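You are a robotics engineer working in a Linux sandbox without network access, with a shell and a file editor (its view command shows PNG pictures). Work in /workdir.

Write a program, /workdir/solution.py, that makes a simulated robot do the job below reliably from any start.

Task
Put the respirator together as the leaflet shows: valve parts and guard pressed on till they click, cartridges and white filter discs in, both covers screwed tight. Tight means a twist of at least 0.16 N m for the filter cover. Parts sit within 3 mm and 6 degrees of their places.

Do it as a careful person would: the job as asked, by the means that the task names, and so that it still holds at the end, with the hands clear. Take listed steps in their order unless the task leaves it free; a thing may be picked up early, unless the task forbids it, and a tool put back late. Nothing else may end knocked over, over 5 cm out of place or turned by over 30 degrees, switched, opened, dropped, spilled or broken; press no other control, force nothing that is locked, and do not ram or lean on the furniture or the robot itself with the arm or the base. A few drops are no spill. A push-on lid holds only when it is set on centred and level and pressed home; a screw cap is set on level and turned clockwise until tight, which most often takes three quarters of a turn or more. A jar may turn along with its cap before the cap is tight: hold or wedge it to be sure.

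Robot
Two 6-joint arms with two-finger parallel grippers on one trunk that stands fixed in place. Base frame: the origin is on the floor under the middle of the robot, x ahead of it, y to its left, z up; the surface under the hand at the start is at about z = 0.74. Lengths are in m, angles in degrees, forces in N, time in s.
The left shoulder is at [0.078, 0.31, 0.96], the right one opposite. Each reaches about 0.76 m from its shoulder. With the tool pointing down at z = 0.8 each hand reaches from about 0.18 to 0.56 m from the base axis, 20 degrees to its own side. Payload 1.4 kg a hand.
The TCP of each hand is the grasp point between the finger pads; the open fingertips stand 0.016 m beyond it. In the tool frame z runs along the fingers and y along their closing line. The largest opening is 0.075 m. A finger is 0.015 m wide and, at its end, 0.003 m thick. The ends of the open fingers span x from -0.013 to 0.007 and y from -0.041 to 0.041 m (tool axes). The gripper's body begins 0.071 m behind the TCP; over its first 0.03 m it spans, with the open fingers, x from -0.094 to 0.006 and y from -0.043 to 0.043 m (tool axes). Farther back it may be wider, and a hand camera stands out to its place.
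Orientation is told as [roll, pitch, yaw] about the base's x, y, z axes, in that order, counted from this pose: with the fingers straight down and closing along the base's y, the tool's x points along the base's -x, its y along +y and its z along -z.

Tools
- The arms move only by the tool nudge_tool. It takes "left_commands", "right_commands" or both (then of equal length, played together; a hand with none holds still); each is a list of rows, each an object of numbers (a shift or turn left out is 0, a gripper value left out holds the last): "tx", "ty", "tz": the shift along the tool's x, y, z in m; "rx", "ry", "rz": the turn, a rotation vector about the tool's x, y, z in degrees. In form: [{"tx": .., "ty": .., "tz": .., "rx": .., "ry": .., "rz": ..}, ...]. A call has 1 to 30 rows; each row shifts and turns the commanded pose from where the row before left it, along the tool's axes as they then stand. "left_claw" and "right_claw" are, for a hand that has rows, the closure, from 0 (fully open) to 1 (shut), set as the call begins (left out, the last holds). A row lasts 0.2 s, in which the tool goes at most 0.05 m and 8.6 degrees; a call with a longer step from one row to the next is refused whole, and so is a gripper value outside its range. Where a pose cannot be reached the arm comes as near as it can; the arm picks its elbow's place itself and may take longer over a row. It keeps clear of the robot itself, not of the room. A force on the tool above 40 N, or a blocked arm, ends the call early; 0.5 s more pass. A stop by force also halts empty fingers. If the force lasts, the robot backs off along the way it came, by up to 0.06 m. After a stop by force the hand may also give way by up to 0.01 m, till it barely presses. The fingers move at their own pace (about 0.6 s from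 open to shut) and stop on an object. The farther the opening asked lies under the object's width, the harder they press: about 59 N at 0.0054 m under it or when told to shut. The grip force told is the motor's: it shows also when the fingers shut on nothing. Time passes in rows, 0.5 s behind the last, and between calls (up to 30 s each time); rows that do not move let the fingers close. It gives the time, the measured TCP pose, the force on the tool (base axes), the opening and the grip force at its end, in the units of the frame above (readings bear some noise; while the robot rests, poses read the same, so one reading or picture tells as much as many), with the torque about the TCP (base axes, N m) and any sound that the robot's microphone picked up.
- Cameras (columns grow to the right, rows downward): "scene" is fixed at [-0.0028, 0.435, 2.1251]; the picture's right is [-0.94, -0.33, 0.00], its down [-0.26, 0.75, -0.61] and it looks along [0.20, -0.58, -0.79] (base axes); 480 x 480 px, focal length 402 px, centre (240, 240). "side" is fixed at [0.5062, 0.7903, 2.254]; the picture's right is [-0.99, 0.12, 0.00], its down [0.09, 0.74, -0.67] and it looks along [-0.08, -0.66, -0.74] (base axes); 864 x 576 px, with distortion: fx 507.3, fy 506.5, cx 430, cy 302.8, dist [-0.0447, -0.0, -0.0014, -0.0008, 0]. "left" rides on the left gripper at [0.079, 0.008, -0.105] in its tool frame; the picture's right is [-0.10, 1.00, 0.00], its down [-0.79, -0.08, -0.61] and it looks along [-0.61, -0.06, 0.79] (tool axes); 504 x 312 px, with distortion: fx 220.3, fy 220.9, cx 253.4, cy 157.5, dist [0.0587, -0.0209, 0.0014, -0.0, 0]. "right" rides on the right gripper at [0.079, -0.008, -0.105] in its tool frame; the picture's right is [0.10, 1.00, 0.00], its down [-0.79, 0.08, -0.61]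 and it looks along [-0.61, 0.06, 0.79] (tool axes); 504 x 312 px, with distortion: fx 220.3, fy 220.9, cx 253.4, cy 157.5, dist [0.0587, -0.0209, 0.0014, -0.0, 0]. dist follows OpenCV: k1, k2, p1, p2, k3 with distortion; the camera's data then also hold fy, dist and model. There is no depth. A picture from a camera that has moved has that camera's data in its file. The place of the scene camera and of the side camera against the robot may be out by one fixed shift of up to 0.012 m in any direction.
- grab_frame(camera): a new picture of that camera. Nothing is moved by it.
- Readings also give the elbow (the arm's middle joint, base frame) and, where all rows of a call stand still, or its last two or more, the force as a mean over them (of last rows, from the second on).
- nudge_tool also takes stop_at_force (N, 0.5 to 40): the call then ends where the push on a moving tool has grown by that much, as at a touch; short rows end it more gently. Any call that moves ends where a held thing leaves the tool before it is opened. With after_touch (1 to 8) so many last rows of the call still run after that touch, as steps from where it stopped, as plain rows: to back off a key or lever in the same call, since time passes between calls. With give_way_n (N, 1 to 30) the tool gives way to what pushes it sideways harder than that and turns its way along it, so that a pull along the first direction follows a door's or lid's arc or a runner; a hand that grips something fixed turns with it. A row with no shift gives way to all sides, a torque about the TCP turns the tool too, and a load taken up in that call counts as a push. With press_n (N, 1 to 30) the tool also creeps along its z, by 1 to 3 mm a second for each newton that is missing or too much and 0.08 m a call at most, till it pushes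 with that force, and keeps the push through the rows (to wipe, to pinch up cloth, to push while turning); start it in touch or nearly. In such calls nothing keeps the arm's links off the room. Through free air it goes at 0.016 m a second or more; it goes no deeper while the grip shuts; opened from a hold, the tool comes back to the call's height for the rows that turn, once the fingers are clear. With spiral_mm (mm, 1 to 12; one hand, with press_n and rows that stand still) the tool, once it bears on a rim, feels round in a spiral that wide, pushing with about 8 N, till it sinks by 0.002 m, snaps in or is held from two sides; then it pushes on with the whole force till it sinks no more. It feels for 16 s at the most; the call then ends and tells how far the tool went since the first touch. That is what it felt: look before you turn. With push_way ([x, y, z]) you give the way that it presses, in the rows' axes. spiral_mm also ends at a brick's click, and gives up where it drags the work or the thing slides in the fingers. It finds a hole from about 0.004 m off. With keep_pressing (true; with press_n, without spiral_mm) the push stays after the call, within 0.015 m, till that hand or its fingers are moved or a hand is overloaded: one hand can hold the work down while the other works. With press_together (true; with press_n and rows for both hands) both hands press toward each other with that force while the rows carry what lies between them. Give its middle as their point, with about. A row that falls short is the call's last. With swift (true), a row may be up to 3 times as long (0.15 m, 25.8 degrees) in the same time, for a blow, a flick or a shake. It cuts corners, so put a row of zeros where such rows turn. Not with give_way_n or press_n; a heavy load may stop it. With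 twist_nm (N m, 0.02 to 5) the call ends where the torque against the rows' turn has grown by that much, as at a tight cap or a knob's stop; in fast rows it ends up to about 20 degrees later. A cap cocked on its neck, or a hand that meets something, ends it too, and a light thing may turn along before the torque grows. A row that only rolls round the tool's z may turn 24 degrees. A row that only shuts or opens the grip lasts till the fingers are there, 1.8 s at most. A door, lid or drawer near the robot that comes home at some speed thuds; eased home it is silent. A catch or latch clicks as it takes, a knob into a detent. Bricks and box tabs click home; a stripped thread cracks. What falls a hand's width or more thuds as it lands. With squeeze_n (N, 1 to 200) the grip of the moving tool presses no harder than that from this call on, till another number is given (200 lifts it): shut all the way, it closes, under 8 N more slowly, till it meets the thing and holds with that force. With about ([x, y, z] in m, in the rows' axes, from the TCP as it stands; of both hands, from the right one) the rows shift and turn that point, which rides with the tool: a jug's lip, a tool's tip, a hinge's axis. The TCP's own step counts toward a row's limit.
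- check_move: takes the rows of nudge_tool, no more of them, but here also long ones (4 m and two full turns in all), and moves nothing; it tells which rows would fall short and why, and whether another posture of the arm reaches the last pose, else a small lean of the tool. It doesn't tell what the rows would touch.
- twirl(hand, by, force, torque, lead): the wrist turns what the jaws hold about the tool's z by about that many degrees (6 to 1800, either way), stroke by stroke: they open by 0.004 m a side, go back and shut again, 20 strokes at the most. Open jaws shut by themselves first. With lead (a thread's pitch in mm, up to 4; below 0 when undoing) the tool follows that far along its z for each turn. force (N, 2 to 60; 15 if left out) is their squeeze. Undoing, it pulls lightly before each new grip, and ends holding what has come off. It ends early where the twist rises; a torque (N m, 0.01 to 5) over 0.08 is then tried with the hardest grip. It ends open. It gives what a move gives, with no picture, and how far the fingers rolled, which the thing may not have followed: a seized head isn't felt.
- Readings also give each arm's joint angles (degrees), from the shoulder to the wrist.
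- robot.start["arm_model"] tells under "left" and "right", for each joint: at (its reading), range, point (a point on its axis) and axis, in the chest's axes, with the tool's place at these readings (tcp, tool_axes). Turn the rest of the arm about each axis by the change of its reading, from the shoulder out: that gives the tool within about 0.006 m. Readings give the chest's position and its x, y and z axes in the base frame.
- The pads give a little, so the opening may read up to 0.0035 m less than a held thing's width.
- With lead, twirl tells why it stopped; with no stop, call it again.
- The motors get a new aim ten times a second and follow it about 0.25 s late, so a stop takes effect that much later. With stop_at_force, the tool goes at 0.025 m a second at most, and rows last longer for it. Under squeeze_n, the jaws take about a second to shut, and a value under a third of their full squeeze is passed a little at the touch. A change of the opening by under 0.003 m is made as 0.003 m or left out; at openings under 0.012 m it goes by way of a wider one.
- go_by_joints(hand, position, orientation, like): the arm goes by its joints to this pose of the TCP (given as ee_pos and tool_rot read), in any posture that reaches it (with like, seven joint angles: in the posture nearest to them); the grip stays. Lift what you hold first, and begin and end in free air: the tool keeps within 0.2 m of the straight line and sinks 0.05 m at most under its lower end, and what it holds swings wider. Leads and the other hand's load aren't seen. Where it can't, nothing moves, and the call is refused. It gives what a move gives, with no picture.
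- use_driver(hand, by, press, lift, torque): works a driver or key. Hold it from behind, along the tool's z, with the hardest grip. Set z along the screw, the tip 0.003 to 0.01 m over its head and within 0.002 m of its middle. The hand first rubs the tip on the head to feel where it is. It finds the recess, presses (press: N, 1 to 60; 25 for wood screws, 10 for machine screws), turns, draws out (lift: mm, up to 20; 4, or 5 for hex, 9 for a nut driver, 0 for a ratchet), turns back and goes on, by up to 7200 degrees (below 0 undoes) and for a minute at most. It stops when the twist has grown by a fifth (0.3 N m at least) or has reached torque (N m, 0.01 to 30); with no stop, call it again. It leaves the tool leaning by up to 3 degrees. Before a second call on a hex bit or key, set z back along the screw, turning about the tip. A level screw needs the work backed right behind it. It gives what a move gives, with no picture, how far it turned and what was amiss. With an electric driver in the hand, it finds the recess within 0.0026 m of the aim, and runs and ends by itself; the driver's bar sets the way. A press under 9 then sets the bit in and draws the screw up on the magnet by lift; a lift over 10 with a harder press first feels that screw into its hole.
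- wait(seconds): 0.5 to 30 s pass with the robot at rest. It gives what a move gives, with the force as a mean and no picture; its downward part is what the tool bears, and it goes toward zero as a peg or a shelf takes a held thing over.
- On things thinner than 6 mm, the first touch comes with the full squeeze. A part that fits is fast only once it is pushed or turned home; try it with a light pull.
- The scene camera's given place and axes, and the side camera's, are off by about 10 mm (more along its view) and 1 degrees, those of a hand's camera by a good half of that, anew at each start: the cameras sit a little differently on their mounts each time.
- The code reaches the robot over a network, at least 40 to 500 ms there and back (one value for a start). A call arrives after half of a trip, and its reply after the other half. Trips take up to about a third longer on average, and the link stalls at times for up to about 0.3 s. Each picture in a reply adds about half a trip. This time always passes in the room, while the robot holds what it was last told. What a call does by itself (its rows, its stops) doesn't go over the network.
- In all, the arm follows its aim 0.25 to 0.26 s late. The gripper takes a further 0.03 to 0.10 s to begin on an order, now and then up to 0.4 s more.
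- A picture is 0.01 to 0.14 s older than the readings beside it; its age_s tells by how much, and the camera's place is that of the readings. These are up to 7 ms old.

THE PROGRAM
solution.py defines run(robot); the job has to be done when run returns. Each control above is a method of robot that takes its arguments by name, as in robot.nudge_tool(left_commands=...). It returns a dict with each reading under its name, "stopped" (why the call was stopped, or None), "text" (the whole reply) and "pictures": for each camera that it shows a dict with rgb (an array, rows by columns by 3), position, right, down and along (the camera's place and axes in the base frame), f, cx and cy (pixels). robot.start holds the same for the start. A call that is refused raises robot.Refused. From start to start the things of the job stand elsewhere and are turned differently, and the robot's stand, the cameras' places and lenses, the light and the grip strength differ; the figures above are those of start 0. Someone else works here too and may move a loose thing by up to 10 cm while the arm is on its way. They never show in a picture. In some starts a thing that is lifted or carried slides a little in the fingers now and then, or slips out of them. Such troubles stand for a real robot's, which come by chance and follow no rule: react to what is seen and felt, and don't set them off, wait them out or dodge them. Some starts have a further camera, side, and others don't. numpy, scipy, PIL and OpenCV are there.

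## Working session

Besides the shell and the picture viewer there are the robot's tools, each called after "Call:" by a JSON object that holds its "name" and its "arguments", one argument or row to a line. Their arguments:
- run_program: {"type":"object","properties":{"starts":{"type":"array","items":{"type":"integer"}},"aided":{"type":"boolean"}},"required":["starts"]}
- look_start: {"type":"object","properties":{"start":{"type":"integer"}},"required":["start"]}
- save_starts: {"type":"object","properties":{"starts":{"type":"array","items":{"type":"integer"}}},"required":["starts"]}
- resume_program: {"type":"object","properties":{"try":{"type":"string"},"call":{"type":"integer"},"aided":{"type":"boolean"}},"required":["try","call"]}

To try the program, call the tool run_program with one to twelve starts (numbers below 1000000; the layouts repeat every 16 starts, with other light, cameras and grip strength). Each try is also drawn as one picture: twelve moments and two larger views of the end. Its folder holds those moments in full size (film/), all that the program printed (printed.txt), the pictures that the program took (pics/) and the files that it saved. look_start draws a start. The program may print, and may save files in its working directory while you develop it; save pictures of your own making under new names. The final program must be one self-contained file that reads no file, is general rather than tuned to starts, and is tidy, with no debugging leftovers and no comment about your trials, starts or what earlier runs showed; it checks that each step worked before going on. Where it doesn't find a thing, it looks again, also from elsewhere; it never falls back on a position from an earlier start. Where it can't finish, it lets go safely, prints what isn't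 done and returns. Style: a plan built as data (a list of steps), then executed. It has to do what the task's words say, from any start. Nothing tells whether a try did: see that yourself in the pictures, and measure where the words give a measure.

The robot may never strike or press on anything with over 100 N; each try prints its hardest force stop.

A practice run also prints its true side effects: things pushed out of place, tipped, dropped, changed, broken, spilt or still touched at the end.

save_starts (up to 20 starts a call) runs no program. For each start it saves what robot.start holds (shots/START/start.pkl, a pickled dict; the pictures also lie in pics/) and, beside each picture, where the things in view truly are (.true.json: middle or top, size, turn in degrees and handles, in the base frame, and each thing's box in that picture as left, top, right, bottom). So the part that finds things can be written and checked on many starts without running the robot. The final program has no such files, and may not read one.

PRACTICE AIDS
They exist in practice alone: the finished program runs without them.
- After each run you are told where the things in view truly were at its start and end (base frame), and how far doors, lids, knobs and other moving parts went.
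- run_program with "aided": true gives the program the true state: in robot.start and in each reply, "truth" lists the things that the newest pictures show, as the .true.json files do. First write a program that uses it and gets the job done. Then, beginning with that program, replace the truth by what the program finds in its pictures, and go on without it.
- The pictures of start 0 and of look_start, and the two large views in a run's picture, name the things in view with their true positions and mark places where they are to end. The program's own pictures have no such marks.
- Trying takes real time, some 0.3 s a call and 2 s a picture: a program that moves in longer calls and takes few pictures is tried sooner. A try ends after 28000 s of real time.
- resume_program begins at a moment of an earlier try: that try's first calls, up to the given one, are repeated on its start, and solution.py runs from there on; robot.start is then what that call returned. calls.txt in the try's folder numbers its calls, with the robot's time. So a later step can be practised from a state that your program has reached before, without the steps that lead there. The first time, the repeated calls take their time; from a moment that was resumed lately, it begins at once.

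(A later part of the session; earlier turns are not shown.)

View /workdir/dev/a.png

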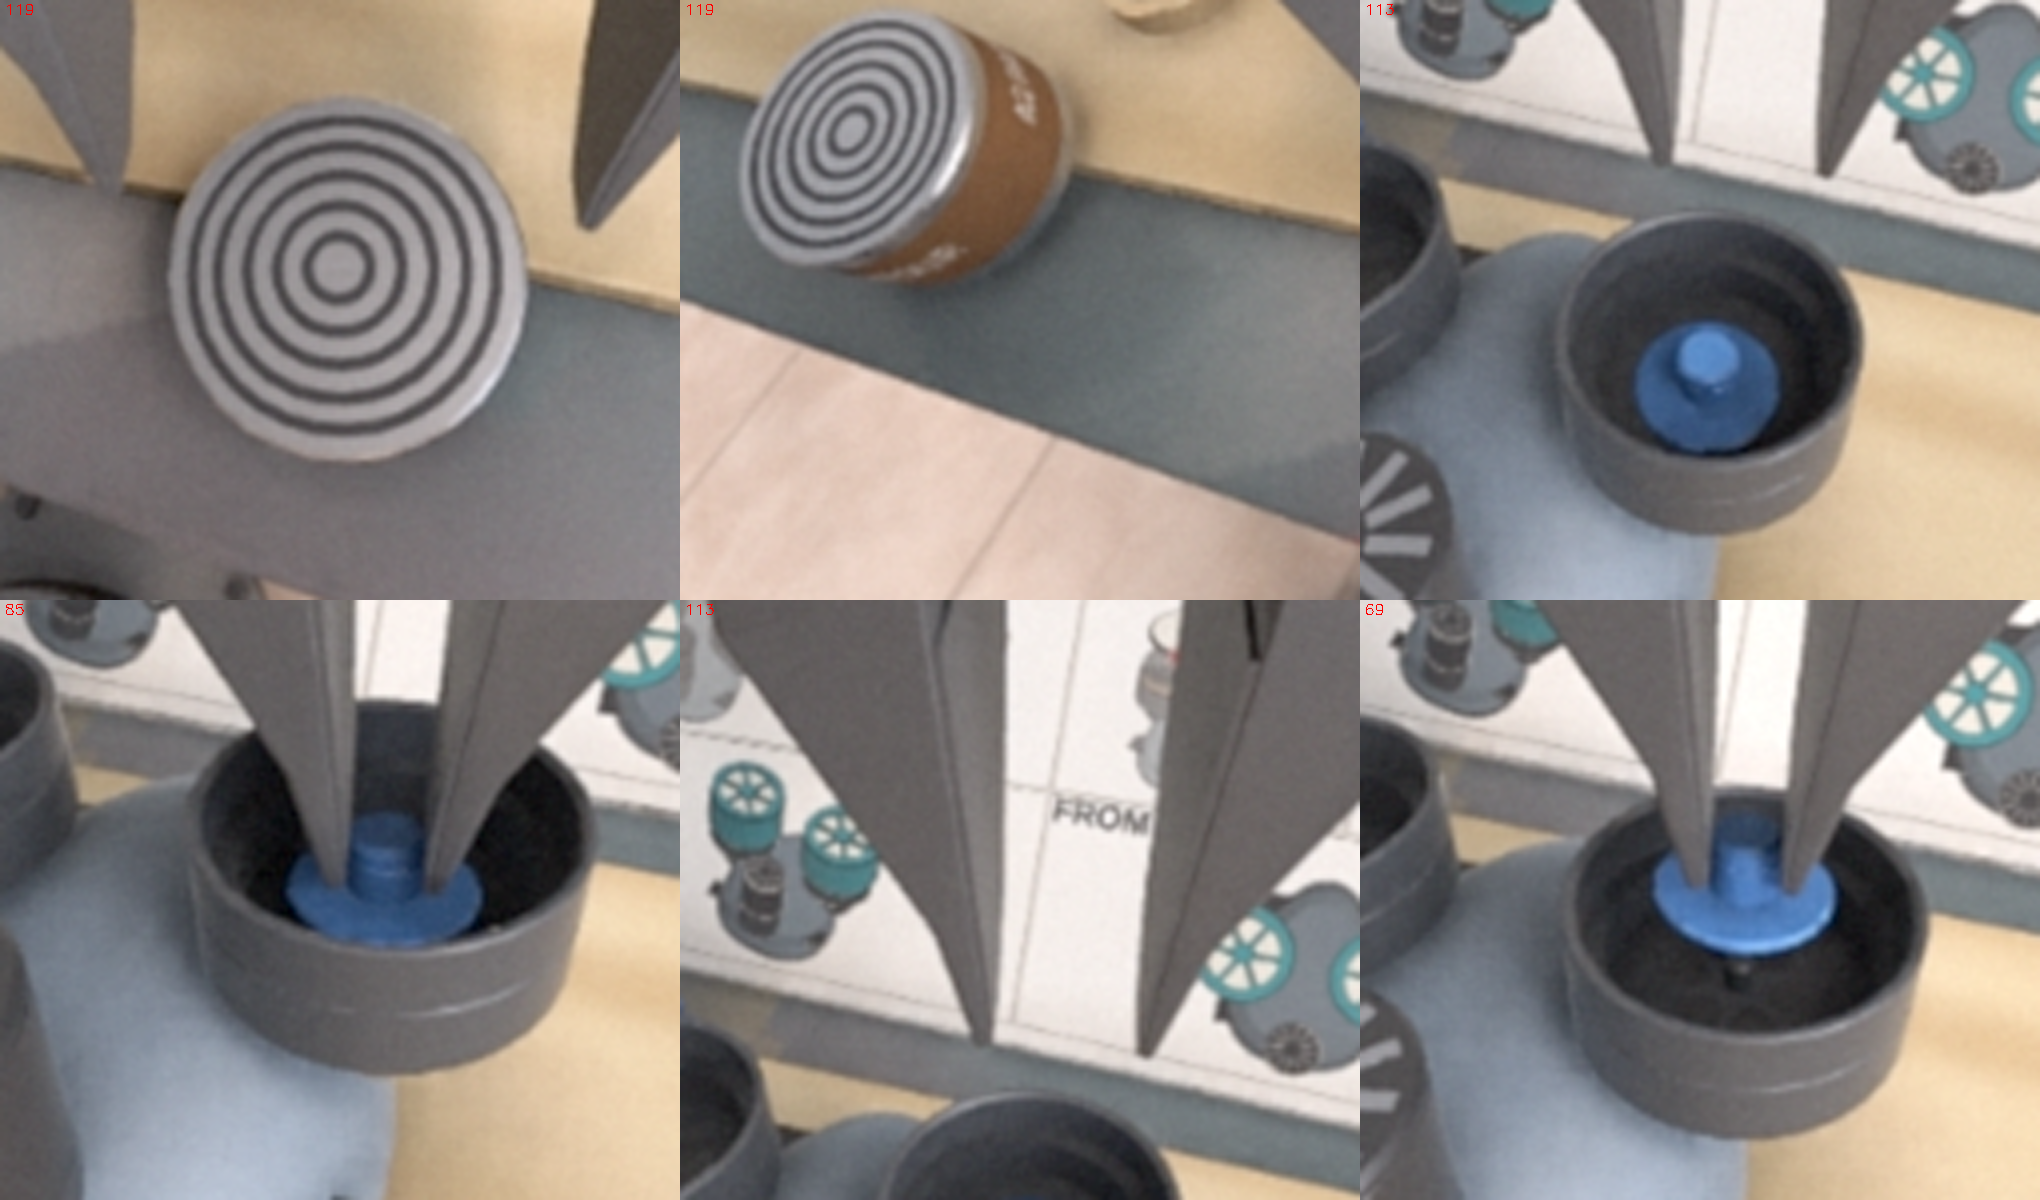

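```bash
cd /workdir; ls; ls src dev runs | head -80; wc -l src/* dev/*.py; cat src/a_geom.py src/b_shapes.py
```

```text
dev
pics
runs
shots
solution.py
src
start0
dev:
a.png
an1.py
ba.py
ba1.py
ba2.pkl
ba2.py
bl.py
build.py
cam0.py
crop.py
e0.png
e1.png
e2.png
e3.png
e4.png
e5.png
fing.pkl
fing.py
fing2.py
hooks.py
kfit.py
kin.py
kin0.py
lib0.py
m1.py
m_left.png
m_right.png
mont.py
show.py
t.py
t_ekf.py
t_ring.py
x1.py
x2.py
xlib.py
zoom1.py

runs:
002_start1
003_start1
004_start1
005_start1
005_start4
006_start1
007_start1
007_start14
007_start4
008_start14
009_start0
009_start1
009_start10
009_start11
009_start2
009_start3
009_start4
009_start5
009_start6
009_start7
009_start8
009_start9
010_start12
010_start13
010_start14
010_start15
011_start1
011_start4
012_start1
013_start1
014_start1
015_start1
016_start1
017_start1

src:
a_geom.py
b_shapes.py
c_filter.py
d_sight.py
f_move.py
  145 src/a_geom.py
  133 src/b_shapes.py
  167 src/c_filter.py
  192 src/d_sight.py
  115 src/f_move.py
   13 dev/an1.py
  207 dev/ba.py
   20 dev/ba1.py
   13 dev/ba2.py
   30 dev/bl.py
    7 dev/build.py
   19 dev/cam0.py
   15 dev/crop.py
   33 dev/fing.py
   62 dev/fing2.py
   28 dev/hooks.py
   27 dev/kfit.py
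   32 dev/kin.py
   13 dev/kin0.py
   37 dev/lib0.py
   15 dev/m1.py
   14 dev/mont.py
   15 dev/show.py
    9 dev/t.py
   40 dev/t_ekf.py
   16 dev/t_ring.py
   29 dev/x1.py
   10 dev/x2.py
  106 dev/xlib.py
   20 dev/zoom1.py
 1582 total
"""Puts the respirator together as its leaflet shows.

The hand cameras find the parts by colour and pattern and measure them by fitting
their outlines. One Kalman filter holds the parts' poses together with the errors of
the arms and cameras, so each picture also tells where the fingers truly are.
The job is the list PLAN at the end of this file; run() works through it.
"""
import cv2
import numpy as np
from scipy.ndimage import gaussian_filter1d
from scipy.spatial.transform import Rotation

MM = 0.001
DEG = np.pi / 180
UP = np.array([0.0, 0.0, 1.0])
HANDS = ("left", "right")
SIDE = {"left": 1, "right": -1}
OTHER = {"left": "right", "right": "left"}
TABLE_Z = 0.740
BOARD_Z = 0.748
BOARD_HALF = np.array([0.15, 0.33])


# ---------------------------------------------------------------- poses

def norm(v):
    return float(np.linalg.norm(v))


def skew(v):
    return np.array([[0, -v[2], v[1]], [v[2], 0, -v[0]], [-v[1], v[0], 0]])


def rot(v):
    """The rotation matrix of a rotation vector."""
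    angle = norm(v)
    if angle < 1e-12:
        return np.eye(3)
    k = skew(np.asarray(v) / angle)
    return np.eye(3) + np.sin(angle) * k + (1 - np.cos(angle)) * k @ k


def rotvec(matrix):
    return Rotation.from_matrix(matrix).as_rotvec()


def turn_onto(a, b):
    """The least rotation that takes the unit vector a to the unit vector b."""
    axis = np.cross(a, b)
    return rot(axis / max(norm(axis), 1e-12) * np.arctan2(norm(axis), a @ b))


class Pose:
    """A rigid motion: a rotation R, then a shift t."""

    def __init__(self, t=(0, 0, 0), R=None):
        self.t = np.array(t, float)
        self.R = np.eye(3) if R is None else R

    def __matmul__(self, other):
        return Pose(self.t + self.R @ other.t, self.R @ other.R)

    def __call__(self, points):
        return np.asarray(points) @ self.R.T + self.t

    def inv(self):
        return Pose(-self.R.T @ self.t, self.R.T)

    def shifted(self, shift):
        return Pose(self.t + shift, self.R)

    def nudged(self, step):
        """Shifted by step[:3] and turned about its own origin by step[3:]."""
        return Pose(self.t + step[:3], rot(step[3:]) @ self.R)

    def step_to(self, other):
        return np.r_[other.t - self.t, rotvec(other.R @ self.R.T)]


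POINTING_DOWN = np.diag([-1.0, 1.0, -1.0])


def tool_axes(heading, lean):
    """Fingers down, leaning by 'lean' toward the compass direction 'heading'."""
    return rot(UP * heading) @ rot([0, -lean, 0]) @ POINTING_DOWN


# ---------------------------------------------------------------- the arms' geometry

JOINT_ZERO = np.array([0, 0, 90, 0, 90, 0]) * DEG
JOINT_LOW = np.array([-148, -88, 2, -88, 2, -118]) * DEG
JOINT_HIGH = np.array([173, 118, 175, 88, 178, 118]) * DEG
JOINT_POINTS = np.array([[0.06, 0, 0], [0.08, 0, 0], [0.08, 0, 0.264],
                         [0.325, 0, 0.324], [0.399, 0, 0.324], [0.4343, 0, 0.324]])
TCP_AT_ZERO = Pose([0.5653, 0, 0.28], np.array([[0.0, 0, 1], [0, 1, 0], [-1, 0, 0]]))
UPPER_ARM = 0.264
FOREARM = np.hypot(0.245, 0.06)
FOREARM_SLANT = np.arctan2(0.06, 0.245)


def arm_base(hand):
    return np.array([0, 0.3 * SIDE[hand], 0.96])


def forward(hand, q):
    """The tool's pose, its Jacobian and the joints' places at the joint angles q."""
    s = SIDE[hand]
    axes = np.array([[0, 0, -s], [0, 1, 0], [0, 1, 0], [0, 1, 0], [0, 0, s], [-s, 0, 0]], float)
    link = Pose(arm_base(hand))
    points, ways = [], []
    for point, axis, angle in zip(JOINT_POINTS, axes, q - JOINT_ZERO):
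        points.append(link(point))
        ways.append(link.R @ axis)
        turn = rot(axis * angle)
        link = link @ Pose(point - turn @ point, turn)
    tool = link @ TCP_AT_ZERO
    points, ways = np.array(points), np.array(ways)
    return tool, np.vstack([np.cross(ways, tool.t - points).T, ways.T]), points


def inverse(hand, tool):
    """The joint angles (elbow up) for a tool pose, and how much stretch the arm has left."""
    s = SIDE[hand]
    flange = tool @ TCP_AT_ZERO.inv()
    wrist = flange(JOINT_POINTS[4]) - arm_base(hand) - JOINT_POINTS[0]
    azimuth = np.arctan2(wrist[1], wrist[0])
    axes = rot(-UP * azimuth) @ flange.R
    pitch = np.arctan2(-axes[2, 0], axes[0, 0])
    swing = np.arcsin(np.clip(axes[1, 0], -1, 1))
    roll = np.arctan2(-axes[1, 2], axes[1, 1])
    out = np.hypot(wrist[0], wrist[1]) - 0.02 - 0.074 * np.cos(pitch)
    up = wrist[2] + 0.074 * np.sin(pitch)
    span = np.hypot(out, up)
    bend = np.arccos(np.clip((span ** 2 - UPPER_ARM ** 2 - FOREARM ** 2) / (2 * UPPER_ARM * FOREARM), -1, 1))
    shoulder = np.arctan2(out, up) - np.arctan2(FOREARM * np.sin(bend), UPPER_ARM + FOREARM * np.cos(bend))
    elbow = bend - np.pi / 2 + FOREARM_SLANT
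    q = np.array([-s * azimuth, shoulder, elbow, pitch - shoulder - elbow, s * swing, -s * roll])
    return q + JOINT_ZERO, UPPER_ARM + FOREARM - span


def read_pose(reply, hand):
    turn = Rotation.from_euler("xyz", reply[hand + "_tool_rot"], degrees=True).as_matrix()
    return Pose(reply[hand + "_ee_pos"], turn @ POINTING_DOWN)



# ---------------------------------------------------------------- the things' shapes

# Each stuff with the mix of red, green and blue that falls off at its border.
# Where two stuffs meet, the one listed first tells what to look for.
DARK = (-0.33, -0.33, -0.33)
STUFFS = {"b": (-1, 0, 1),        # blue
          "o": (1, -1, 0),        # orange
          "t": (-1, 0.5, 0.5),    # teal
          "r": DARK,              # the cartridge's rings and the seat's holes
          "w": (-0.3, 0, 1),      # white
          "n": DARK,              # inside the facepiece's tubes
          "k": DARK,              # black
          "m": (-0.8, 0, 0.8),    # metal
          "d": (-1, 0, 0.5),      # the facepiece's grey dome
          "x": (0, 0, 0)}         # anything else
ELSE = len(STUFFS) - 1
CONTRAST = np.array(list(STUFFS.values()), np.float32)


class Lathe:
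    """A turned solid. Its profile lists (radius, height) in mm, with a stuff for each stretch;
    'rims' are the corners and 'walls' the stretches that show as outlines."""

    def __init__(self, profile, stuffs, rims=(), walls=(), at=(0, 0, 0), stretch=1.0):
        self.profile = np.array(profile, float) * MM
        self.stuffs = np.array([list(STUFFS).index(s) for s in stuffs])
        self.rims, self.walls = rims, walls
        self.at = np.array(at, float) * MM
        self.scale = np.array([1, stretch, 1])
        self.r0, self.z0 = self.profile[:-1].T
        run, rise = np.diff(self.profile, axis=0).T
        self.rise = np.where(rise == 0, 1e-6, rise)
        self.slope = run / self.rise

    def hit(self, eye, rays):
        """How far along each ray it is met first, and the stuff there."""
        c, d = (eye - self.at) / self.scale, rays / self.scale
        radius, growth = self.r0 + self.slope * (c[2] - self.z0), self.slope * d[:, 2:]
        a = (d[:, :2] ** 2).sum(1, keepdims=True) - growth ** 2
        b = d[:, :2] @ c[:2, None] - radius * growth
        with np.errstate(all="ignore"):
            root = np.sqrt(b ** 2 - a * (c[:2] @ c[:2] - radius ** 2))
            t = np.stack([(-b - root) / a, (root - b) / a])
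            share = (c[2] + t * d[:, 2:] - self.z0) / self.rise
            t = np.where((t > 0) & (share >= 0) & (share <= 1), t, np.inf).min(0)
        return t.min(1), self.stuffs[t.argmin(1)]

    def outline(self, eye, spacing):
        """Points on its rims and silhouettes as seen from the eye, with their tangents."""
        points, tangents = [np.zeros((0, 3))], [np.zeros((0, 3))]
        for radius, z in self.profile[list(self.rims)]:
            a = np.linspace(0, 2 * np.pi, int(np.clip(2 * np.pi * radius / spacing, 10, 72)), False)
            points.append(np.c_[radius * np.cos(a), radius * np.sin(a), z + 0 * a])
            tangents.append(np.c_[-np.sin(a), np.cos(a), 0 * a])
        c = eye - self.at
        for i in self.walls:
            cosine = (self.r0[i] + self.slope[i] * (c[2] - self.z0[i])) / max(np.hypot(c[0], c[1]), 1e-6)
            count = int(np.clip(abs(self.rise[i]) / spacing, 1, 12))
            up = (np.arange(count) + 0.5) / count * self.rise[i]
            for side in (1, -1) if abs(cosine) < 1 else ():
                a = np.arctan2(c[1], c[0]) + side * np.arccos(cosine)
                along = np.array([self.slope[i] * np.cos(a), self.slope[i] * np.sin(a), 1])
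                points.append([self.r0[i] * np.cos(a), self.r0[i] * np.sin(a), self.z0[i]] + np.outer(up, along))
                tangents.append(np.tile(along, (count, 1)))
        return np.vstack(points) + self.at, np.vstack(tangents)


def valve_disc(radius, stuff):
    return [Lathe([(0, 12), (6.3, 12), (6.3, 0.8), (radius, 0.8), (radius, 0), (0, 0)], stuff * 5, [1, 3], [1])]


def drum(radius, low, high, stuffs):
    return [Lathe([(0, high), (radius, high), (radius, low), (0, low)], stuffs, [1, 2], [1])]


def mound(radius, height, at, stretch):
    a = np.array([90, 60, 35, 15, 0]) * DEG
    profile = np.c_[radius * np.cos(a), height * np.sin(a)].tolist() + [(radius, -at[2])]
    return Lathe(profile, "ddddd", at=at, stretch=stretch)


CUP_AT = [np.array([48.0, 10.1, 76.4]), np.array([-48.0, 10.1, 76.4])]
PORT_AT = np.array([0, -51.6, 55.5])
RING_RADII = (4.6, 9.6, 14.6, 19.6, 24.6)
SHAPES = {
    "facepiece": [Lathe([(0, -26), (29.7, -26), (29.7, 0), (31.1, 0), (31.1, -26.2), (22, -34), (22, -60)],
                        "nnkkkk", [2, 3, 4], [3], at) for at in CUP_AT]
    + [Lathe([(0, -7), (12.4, -7), (12.4, 0), (16.2, 0), (16.2, -6.2), (19.5, -6.2), (19.5, -45)],
             "nnkkkk", [2, 3, 5], [3, 5], PORT_AT),
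       mound(56.4, 35.3, (0, -15.5, 12.3), 0.93), mound(38.4, 56.8, (0, 15.8, 0.4), 1.42)],
    "seat": [Lathe([(0, 22), (2.7, 22), (2.7, 14), (15, 14), (15, 5), (11.5, 5), (11.5, 0), (0, 0)], "w" * 7, [3, 4, 6], [3, 5])]
    + [Lathe([(0, 14.05), (2.8, 14.05)], "r", [1], at=(9 * np.cos(a), 9 * np.sin(a), 0)) for a in np.arange(6) * 60 * DEG],
    "orange": valve_disc(13.3, "o"),
    "guard": drum(19.6, 0, 32.6, "kkk"),
    "blue": valve_disc(15.7, "b"),
    "cartridge": [Lathe([(0, 26)] + [(r + d, 26) for r in RING_RADII for d in (-1, 1)] + [(28.6, 26), (28.6, 0), (0, 0)],
                        "mr" * 5 + "mxx", range(3, 12))],
    "white": drum(28.1, 0, 2.8, "www"),
    "cover": [Lathe([(0, 31.9), (25.2, 31.9), (34.6, 31.9), (34.6, 0), (31.5, 0)], "xttt", [1, 2, 3], [2])],
}
RADIUS = {"facepiece": 0.085, "seat": 0.015, "orange": 0.0135, "guard": 0.02, "blue": 0.016,
          "cartridge": 0.029, "white": 0.0285, "cover": 0.035}
HEIGHT = {"facepiece": 0.078, "seat": 0.022, "orange": 0.012, "guard": 0.034, "blue": 0.012,
          "cartridge": 0.026, "white": 0.006, "cover": 0.033}

# The right hand's two fingers in mm, with y counted outward from the finger's inner face:
# the edges that its camera sees, and the other corners.
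FINGER_EDGES = np.array([
    [[-30.14, 0.25, -13.63], [-7.53, -0.04, 13.23], [3.88, 0.17, 14.04], [5.58, 2.04, 13.04],
     [4.61, 7.58, -13.64], [4.44, 19.8, -42.6]],
    [[-26.88, 0.38, -10.78], [-6.53, -0.04, 13.73], [5.0, 0.05, 14.33], [5.84, 1.87, 13.45],
     [6.6, 6.54, -14.96], [7.72, 17.55, -43.87]]])
FINGER_BACK = np.array([[-59, 0, -47], [-59, 10, -47], [6, 0, -66], [6, 24, -66], [6, 22, -48], [-59, 0, -66]])


def finger_points(hand, which, opening, corners):
    """Corners of a finger in the tool's frame."""
    points = np.array(corners) * MM + [0, opening / 2, 0]
    return points * [1, (1 - 2 * which) * SIDE[hand], 1]


def box(low, high):
    return np.array([[x, y, z] for x in (low[0], high[0]) for y in (low[1], high[1]) for z in (low[2], high[2])]) * MM


def hand_hulls(hand, opening):
    """Convex lumps that make up a hand, in the tool's frame."""
    lumps = []
    for which, edges in enumerate(FINGER_EDGES):
        lumps.append(finger_points(hand, which, opening, np.vstack([edges[:5], [[6, 0, -14]]])))
        lumps.append(finger_points(hand, which, opening, np.vstack([edges[[0, 4, 5]], [[6, 0, -14]], FINGER_BACK])))
    return lumps + [box((-94, -62, -130), (7, 62, -60))]
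```

```bash
cd /workdir; cat src/c_filter.py src/d_sight.py
```

```text
# ---------------------------------------------------------------- what is known, and how well

JOINT_PLAY = np.array([0.15, 0, 0, 0, 0.08, 0.06]) * DEG
JOINT_DOUBT = np.array([1.5, 3, 3, 3, 1.5, 4]) * DEG


def doubt(shift_mm, turn_deg):
    """Six standard deviations; each argument is one number or three."""
    return np.r_[np.ones(3) * shift_mm * MM, np.ones(3) * turn_deg * DEG]


DRIFT = doubt(1.2, 0.2)


def camera_mount(hand):
    s = -SIDE[hand]
    axes = np.array([[0.098 * s, 0.995, 0], [-0.787, 0.077 * s, -0.612], [-0.609, 0.060 * s, 0.791]])
    return Pose([0.079, -0.008 * s, -0.105], Rotation.from_matrix(axes.T).as_matrix())


def carried(jacobian, offset):
    """The Jacobian of a frame that rides at this offset on another."""
    return np.vstack([jacobian[:3] - skew(offset) @ jacobian[3:], jacobian[3:]])


def turned(R, jacobian):
    return np.vstack([R @ jacobian[:3], R @ jacobian[3:]])


class Frame:
    """Something whose pose against its parent (None: the base) is estimated."""

    def __init__(self, belief, pose, sigmas, parent=None):
        self.belief, self.local, self.parent = belief, pose, parent
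        self.slot = belief.enrol(self, sigmas)

    def correct(self, step):
        self.local = self.local.nudged(step)

    @property
    def pose(self):
        return self.parent.pose @ self.local if self.parent else self.local

    def locate(self):
        """Its pose in the base frame, and how that changes with the filter's state."""
        base, jacobian = self.parent.locate() if self.parent else (Pose(), self.belief.blank())
        pose = base @ self.local
        jacobian = carried(jacobian, pose.t - base.t)
        jacobian[:, self.slot] += turned(base.R, np.eye(6))
        return pose, jacobian

    def against(self, frame):
        """The same in another frame's axes."""
        pose, jacobian = self.locate()
        if frame is None:
            return pose, jacobian
        base, other = frame.locate()
        return base.inv() @ pose, turned(base.R.T, jacobian - carried(other, pose.t - base.t))

    def spread(self, frame=None):
        jacobian = self.against(frame)[1]
        return jacobian @ self.belief.cov @ jacobian.T

    def hand_to(self, parent):
        """From now on it rides on another parent."""
        self.local, jacobian = self.against(parent)
        self.parent = parent
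        change = np.eye(len(self.belief.cov))
        change[self.slot] = jacobian
        self.belief.cov = change @ self.belief.cov @ change.T

    def loosen(self, sigmas):
        """It may have moved by about this much along its parent's axes."""
        self.belief.cov[self.slot, self.slot] += np.diag(sigmas ** 2)

    def restart(self, pose, sigmas, parent=None):
        self.local, self.parent = pose, parent
        self.belief.cov[self.slot, :] = self.belief.cov[:, self.slot] = 0
        self.loosen(sigmas)


class Tool(Frame):
    """Where a hand truly is: its joints' readings, their offsets, their play and a slow drift."""

    def __init__(self, belief, hand, q):
        self.belief, self.hand, self.parent = belief, hand, None
        self.slot = belief.enrol(self, np.r_[JOINT_DOUBT, DRIFT])
        self.q, self.play, self.error = q, np.zeros(6), np.zeros(12)
        self.opening = 0.075
        self.camera = Frame(belief, camera_mount(hand), doubt(5, 0.6), self)

    def correct(self, step):
        self.error = self.error + step

    @property
    def pose(self):
        return forward(self.hand, self.q + self.error[:6] - self.play)[0].nudged(self.error[6:])

    def locate(self):
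        pose, by_joint, _ = forward(self.hand, self.q + self.error[:6] - self.play)
        jacobian = self.belief.blank()
        jacobian[:, self.slot] = np.hstack([by_joint, np.eye(6)])
        return pose.nudged(self.error[6:]), jacobian

    def loosen(self, sigmas):
        self.belief.cov[self.slot, self.slot] += np.diag(np.r_[np.zeros(6), sigmas ** 2])

    def moved_to(self, q):
        kept = np.exp(-norm(q - self.q) / 0.8)
        self.play = np.clip(self.play + q - self.q, -JOINT_PLAY, JOINT_PLAY)
        self.q = q
        drift = slice(self.slot.start + 6, self.slot.stop)
        self.error[6:] *= kept
        self.belief.cov[drift, :] *= kept
        self.belief.cov[:, drift] *= kept
        self.loosen(DRIFT * np.sqrt(1 - kept ** 2))

    def joints_for(self, pose):
        """What the joints read when the hand is truly at this pose, and the stretch left."""
        q, stretch = inverse(self.hand, pose.nudged(-self.error[6:]))
        return q - self.error[:6] + self.play, stretch


class Part(Frame):
    """A part of the respirator; its frame lies in the middle of its foot."""

    def __init__(self, belief, kind, pose, sigmas):
        super().__init__(belief, pose, sigmas)
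        self.kind = kind
        belief.parts.append(self)

    @property
    def middle(self):
        return self.pose(UP * HEIGHT[self.kind] / 2)


class Belief:
    """An extended Kalman filter over all frames."""

    def __init__(self):
        self.cov = np.zeros((0, 0))
        self.frames, self.parts = [], []

    def blank(self):
        return np.zeros((6, len(self.cov)))

    def enrol(self, frame, sigmas):
        slot = slice(len(self.cov), len(self.cov) + len(sigmas))
        self.cov = np.pad(self.cov, (0, len(sigmas)))
        self.cov[slot, slot] = np.diag(sigmas ** 2)
        self.frames.append(frame)
        return slot

    def observe(self, thing, frame, pose, rows, values=0.0):
        """Takes in that rows @ (the step from 'pose' to the thing's pose in the frame) = values, give or take 1."""
        total = np.zeros(len(self.cov))
        for _ in range(2):
            now, jacobian = thing.against(frame)
            H = rows @ jacobian
            gain = np.linalg.solve(H @ self.cov @ H.T + np.eye(len(H)), H @ self.cov).T
            step = gain @ (values - rows @ pose.step_to(now) + H @ total) - total
            for each in self.frames:
                each.correct(step[each.slot])
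            total += step
        rest = np.eye(len(self.cov)) - gain @ H
        self.cov = rest @ self.cov @ rest.T + gain @ gain.T

# ---------------------------------------------------------------- measuring in pictures

def sample(image, pixels, how=cv2.INTER_LINEAR):
    return cv2.remap(image, pixels.astype(np.float32), None, how, borderMode=cv2.BORDER_REPLICATE)


class View:
    """One picture of a hand camera."""

    def __init__(self, tool, picture, tools):
        self.tool, self.camera, self.belief = tool, tool.camera, tool.belief
        self.rgb = picture["rgb"].astype(np.float32)
        self.size = np.array(self.rgb.shape[1::-1])
        self.focal = np.array([picture["f"], picture.get("fy", picture["f"])])
        self.centre = np.array([picture["cx"], picture["cy"]]) - 0.5
        self.dist = np.array(picture.get("dist", np.zeros(5)), float)
        self.tools = tools
        self.blind = np.zeros(self.rgb.shape[:2], np.uint8)

    def project(self, points):
        """Pixels of points given in the camera's frame."""
        x, y = np.moveaxis(points[..., :2] / np.maximum(points[..., 2:], 0.004), -1, 0)
        k1, k2, p1, p2, k3 = self.dist
        r = np.minimum(x * x + y * y, 2.2)
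        scale = 1 + r * (k1 + r * (k2 + r * k3)) + np.clip(2 * (p1 * y + p2 * x), -0.02, 0.02)
        return np.stack([x * scale + p2 * r, y * scale + p1 * r], -1) * self.focal + self.centre

    def rays(self, pixels):
        """Directions in the camera's frame."""
        rays = np.c_[(pixels - self.centre) / self.focal, np.ones(len(pixels))]
        for _ in range(4):
            rays[:, :2] += (pixels - self.project(rays)) / self.focal
        return rays

    def flow(self, pose, points):
        """Pixels of a thing's points, and how they move with a step of its pose in the camera's frame."""
        pixels = self.project(pose(points))
        moves = [self.project(pose.nudged(step * 1e-5)(points)) - pixels for step in np.eye(6)]
        return pixels, np.stack(moves, -1) * 1e5

    def mask_hands(self):
        """Blinds the picture where a hand or the other arm is in the way."""
        self.blind[:] = 0
        to_camera = self.camera.pose.inv()
        for tool in self.tools:
            lumps = [tool.pose(lump) for lump in hand_hulls(tool.hand, tool.opening)]
            if tool is not self.tool:
                joints = forward(tool.hand, tool.q + tool.error[:6])[2]
                cube = box((-35,) * 3, (35,) * 3)
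                lumps.append(tool.pose(box((-10, -30, -150), (100, 30, -85))))
                lumps += [np.vstack([joints[i] + cube, joints[j] + cube]) for i, j in ((1, 2), (2, 3), (3, 5))]
            for lump in map(to_camera, lumps):
                shares = np.linspace(0, 0.5, 4)[:, None, None, None]
                points = (lump[:, None] * shares + lump * (1 - shares)).reshape(-1, 3)
                points = points[points[:, 2] > 0.008]
                if len(points) > 2:
                    cv2.fillConvexPoly(self.blind, cv2.convexHull(self.project(points).round().astype(np.int32)), 1)
        self.blind[[0, -1]] = self.blind[:, [0, -1]] = 1
        self.blind = cv2.dilate(self.blind, np.ones((7, 7), np.uint8))

    def open_at(self, pixels):
        return sample(self.blind, pixels.reshape(len(pixels), -1, 2), cv2.INTER_NEAREST).reshape(pixels.shape[:-1]) == 0

    def cast(self, rays, own=None, own_pose=None):
        """For rays in the camera's frame: how far they go, what stuff they meet and whether it is the own part's."""
        far, stuff, mine = np.full(len(rays), np.inf), np.full(len(rays), ELSE), np.zeros(len(rays), bool)
        units = rays / np.linalg.norm(rays, axis=1, keepdims=True)
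        to_camera = self.camera.pose.inv()
        for part in self.belief.parts:
            pose = own_pose if part is own else to_camera @ part.pose
            middle = pose(UP * HEIGHT[part.kind] / 2)
            near = np.flatnonzero(middle @ middle - (units @ middle) ** 2 < RADIUS[part.kind] ** 2 * 1.2
                                  + HEIGHT[part.kind] ** 2 / 4)
            for lathe in SHAPES[part.kind] if len(near) else ():
                t, met = lathe.hit(pose.inv().t, rays[near] @ pose.R)
                first = t < far[near]
                far[near[first]], stuff[near[first]], mine[near[first]] = t[first], met[first], part is own
        return far, stuff, mine

    def normals(self, pose, points, tangents):
        along = self.project(pose(points + 1e-5 * tangents)) - self.project(pose(points))
        return along[:, ::-1] * [1, -1] / np.maximum(np.linalg.norm(along, axis=1, keepdims=True), 1e-12)

    def outline(self, part, pose):
        """The borders of a part that should show at this pose in the camera's frame: their points,
        their normals in the picture, pointing away from the telling stuff, and that stuff."""
        spacing = 3 * norm(pose.t) / self.focal[0]
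        points, tangents = map(np.vstack, zip(*[lathe.outline(pose.inv().t, spacing) for lathe in SHAPES[part.kind]]))
        pixels, normals = self.project(pose(points)), self.normals(pose, points, tangents)
        inside = (pose(points)[:, 2] > 0.02) & (np.abs(pixels - self.centre) < self.size / 2 + 20).all(1)
        points, pixels, normals = points[inside], pixels[inside], normals[inside]
        if not len(points):
            return points, normals, np.zeros(0, int)
        rays = np.vstack([pose(points), self.rays(pixels - 0.3 * normals), self.rays(pixels + 0.3 * normals)])
        far, stuff, mine = (each.reshape(3, -1) for each in self.cast(rays, part, pose))
        behind = stuff[1] < stuff[2]
        shown = (far[0] > 0.992) & (stuff[1] != stuff[2]) & (mine[1] | mine[2])
        return points[shown], np.where(behind[:, None], normals, -normals)[shown], stuff[1:].min(0)[shown]

    def snap(self, pose, spread, points, normals, stuffs):
        """The step, among those that the spread allows, which lays an outline best onto the picture."""
        some = slice(None, None, 1 + len(points) // 90)
        points, normals, stuffs = points[some], normals[some], stuffs[some]
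        pixels, flow = self.flow(pose, points)
        root = np.linalg.cholesky(spread + 1e-12 * np.eye(6))
        _, sizes, modes = np.linalg.svd((flow @ root).reshape(-1, 6) / np.sqrt(len(points)), full_matrices=False)
        steps = root @ modes[:3].T / sizes[:3]
        best, reach = np.zeros(3), np.minimum(3.5 * sizes[:3], 45)
        while reach.max() > 1.6:
            pitch = 1.0
            while np.prod(2 * (reach // pitch) + 1) > 2500:
                pitch *= 1.2
            grid = np.meshgrid(*[np.arange(-(r // pitch), r // pitch + 1) * pitch for r in reach])
            tries = best + np.stack(grid, -1).reshape(-1, 3)
            places = pixels + np.einsum("nij,hj->hni", flow @ steps, tries)
            soft = cv2.GaussianBlur(self.rgb, (0, 0), 0.6 * pitch)
            aside = normals * max(1.2, 0.8 * pitch)
            fall = ((sample(soft, places - aside) - sample(soft, places + aside)) * CONTRAST[stuffs]).sum(-1)
            score = (np.tanh(fall / 20) * self.open_at(places)).mean(1) - 0.004 * ((tries / sizes[:3]) ** 2).sum(1)
            best, reach = tries[score.argmax()], np.minimum(reach, 1.5 * pitch)
        return steps @ best

    def borders(self, pixels, normals, stuffs, reach):
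        """How far along each normal the nearest fitting border lies, and how strong it is."""
        offsets = np.arange(-reach - 1.5, reach + 1.6, 0.25)
        places = pixels[:, None] + offsets[:, None] * normals[:, None]
        profile = (sample(self.rgb, places, cv2.INTER_CUBIC) * CONTRAST[stuffs][:, None]).sum(-1)
        fall = -4 * gaussian_filter1d(profile, 2.5, axis=1, order=1, mode="nearest")[:, 5:-5]
        before, at, after = fall[:, :-2], fall[:, 1:-1], fall[:, 2:]
        offsets = offsets[6:-6]
        score = np.where((at > before) & (at >= after), at, 0) * np.exp(-0.5 * (offsets / reach) ** 2)
        pick = np.arange(len(score)), score.argmax(1)
        bend = np.minimum(before[pick] - 2 * at[pick] + after[pick], -1e-6)
        found = offsets[pick[1]] + np.clip(0.125 * (before[pick] - after[pick]) / bend, -0.2, 0.2)
        return found, np.where(score[pick] > 2, at[pick], 0)

    def fit(self, thing, outline, least=0.45):
        """Lays an outline onto the picture and tells the filter if enough of it is found.
        Returns the share found, or None where too little of it is in sight."""
        prior, spread = thing.against(self.camera)[0], thing.spread(self.camera)
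        points, normals, stuffs = outline(prior)
        if len(points) < 10 or self.open_at(self.project(prior(points))).sum() < 10:
            return None
        step = self.snap(prior, spread, points, normals, stuffs)
        points, normals, stuffs = outline(prior.nudged(step))
        if len(points) < 10:
            return None
        certainty = np.linalg.inv(spread + 1e-12 * np.eye(6))
        for reach in (3, 2.5, 1.75, 1.5):
            pose = prior.nudged(step)
            pixels, flow = self.flow(pose, points)
            offsets, strength = self.borders(pixels, normals, stuffs, reach)
            shown = self.open_at(pixels)
            # Besides the pose, each stuff may look a little too wide, and the whole a little shifted.
            slack = np.c_[(stuffs[:, None] == np.unique(stuffs)) * 0.35, normals * 0.2]
            rows = np.c_[np.einsum("ni,nij->nj", normals, flow), slack]
            weights = shown * np.clip(strength / 12, 0, 1) ** 2 / 0.45 ** 2 / (1 + (offsets / (0.35 * reach)) ** 2)
            A, b = rows.T * weights @ rows, rows.T * weights @ offsets
            through = A[:6, 6:] @ np.linalg.inv(A[6:, 6:] + np.eye(slack.shape[1]))
            A, b = A[:6, :6] - through @ A[6:, :6], b[:6] - through @ b[6:]
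            step = step + np.linalg.solve(A + certainty, b - certainty @ step)
        if shown.sum() < max(10, 0.25 * len(shown)):
            return None
        share = np.mean(((strength > 2.5) & (np.abs(offsets) < 1.1))[shown])
        if step @ certainty @ step > 45:
            return 0.0
        if share >= least:
            sizes, ways = np.linalg.eigh(A)
            sizes = np.sqrt(np.maximum(sizes, 1e-3))
            self.belief.observe(thing, self.camera, pose, (ways * sizes).T, ways.T @ b / sizes)
        return share

    def measure(self, part):
        return self.fit(part, lambda pose: self.outline(part, pose))

    def measure_fingers(self):
        """The empty, open fingers tell how the camera sits on its hand."""
        tool = self.tool
        stations = np.r_[np.linspace(0.05, 0.95, 14), 1.2, 1.5, 1.8, 2.5, np.linspace(3.08, 3.9, 8), np.linspace(4.1, 4.9, 12)]
        points, tangents = [], []
        for which, edges in enumerate(FINGER_EDGES):
            corners = finger_points(tool.hand, which, tool.opening, edges)
            along = np.diff(corners, axis=0)[stations.astype(int)]
            points.append(corners[stations.astype(int)] + along * (stations % 1)[:, None])
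            tangents.append(along * (1 - 2 * which) * SIDE[tool.hand])
        points, tangents = np.vstack(points), np.vstack(tangents)
        black = np.full(len(points), list(STUFFS).index("k"))
        self.blind[:] = 0
        share = self.fit(tool, lambda pose: (points, self.normals(pose, points, tangents), black), 0.6)
        self.mask_hands()
        return share
```

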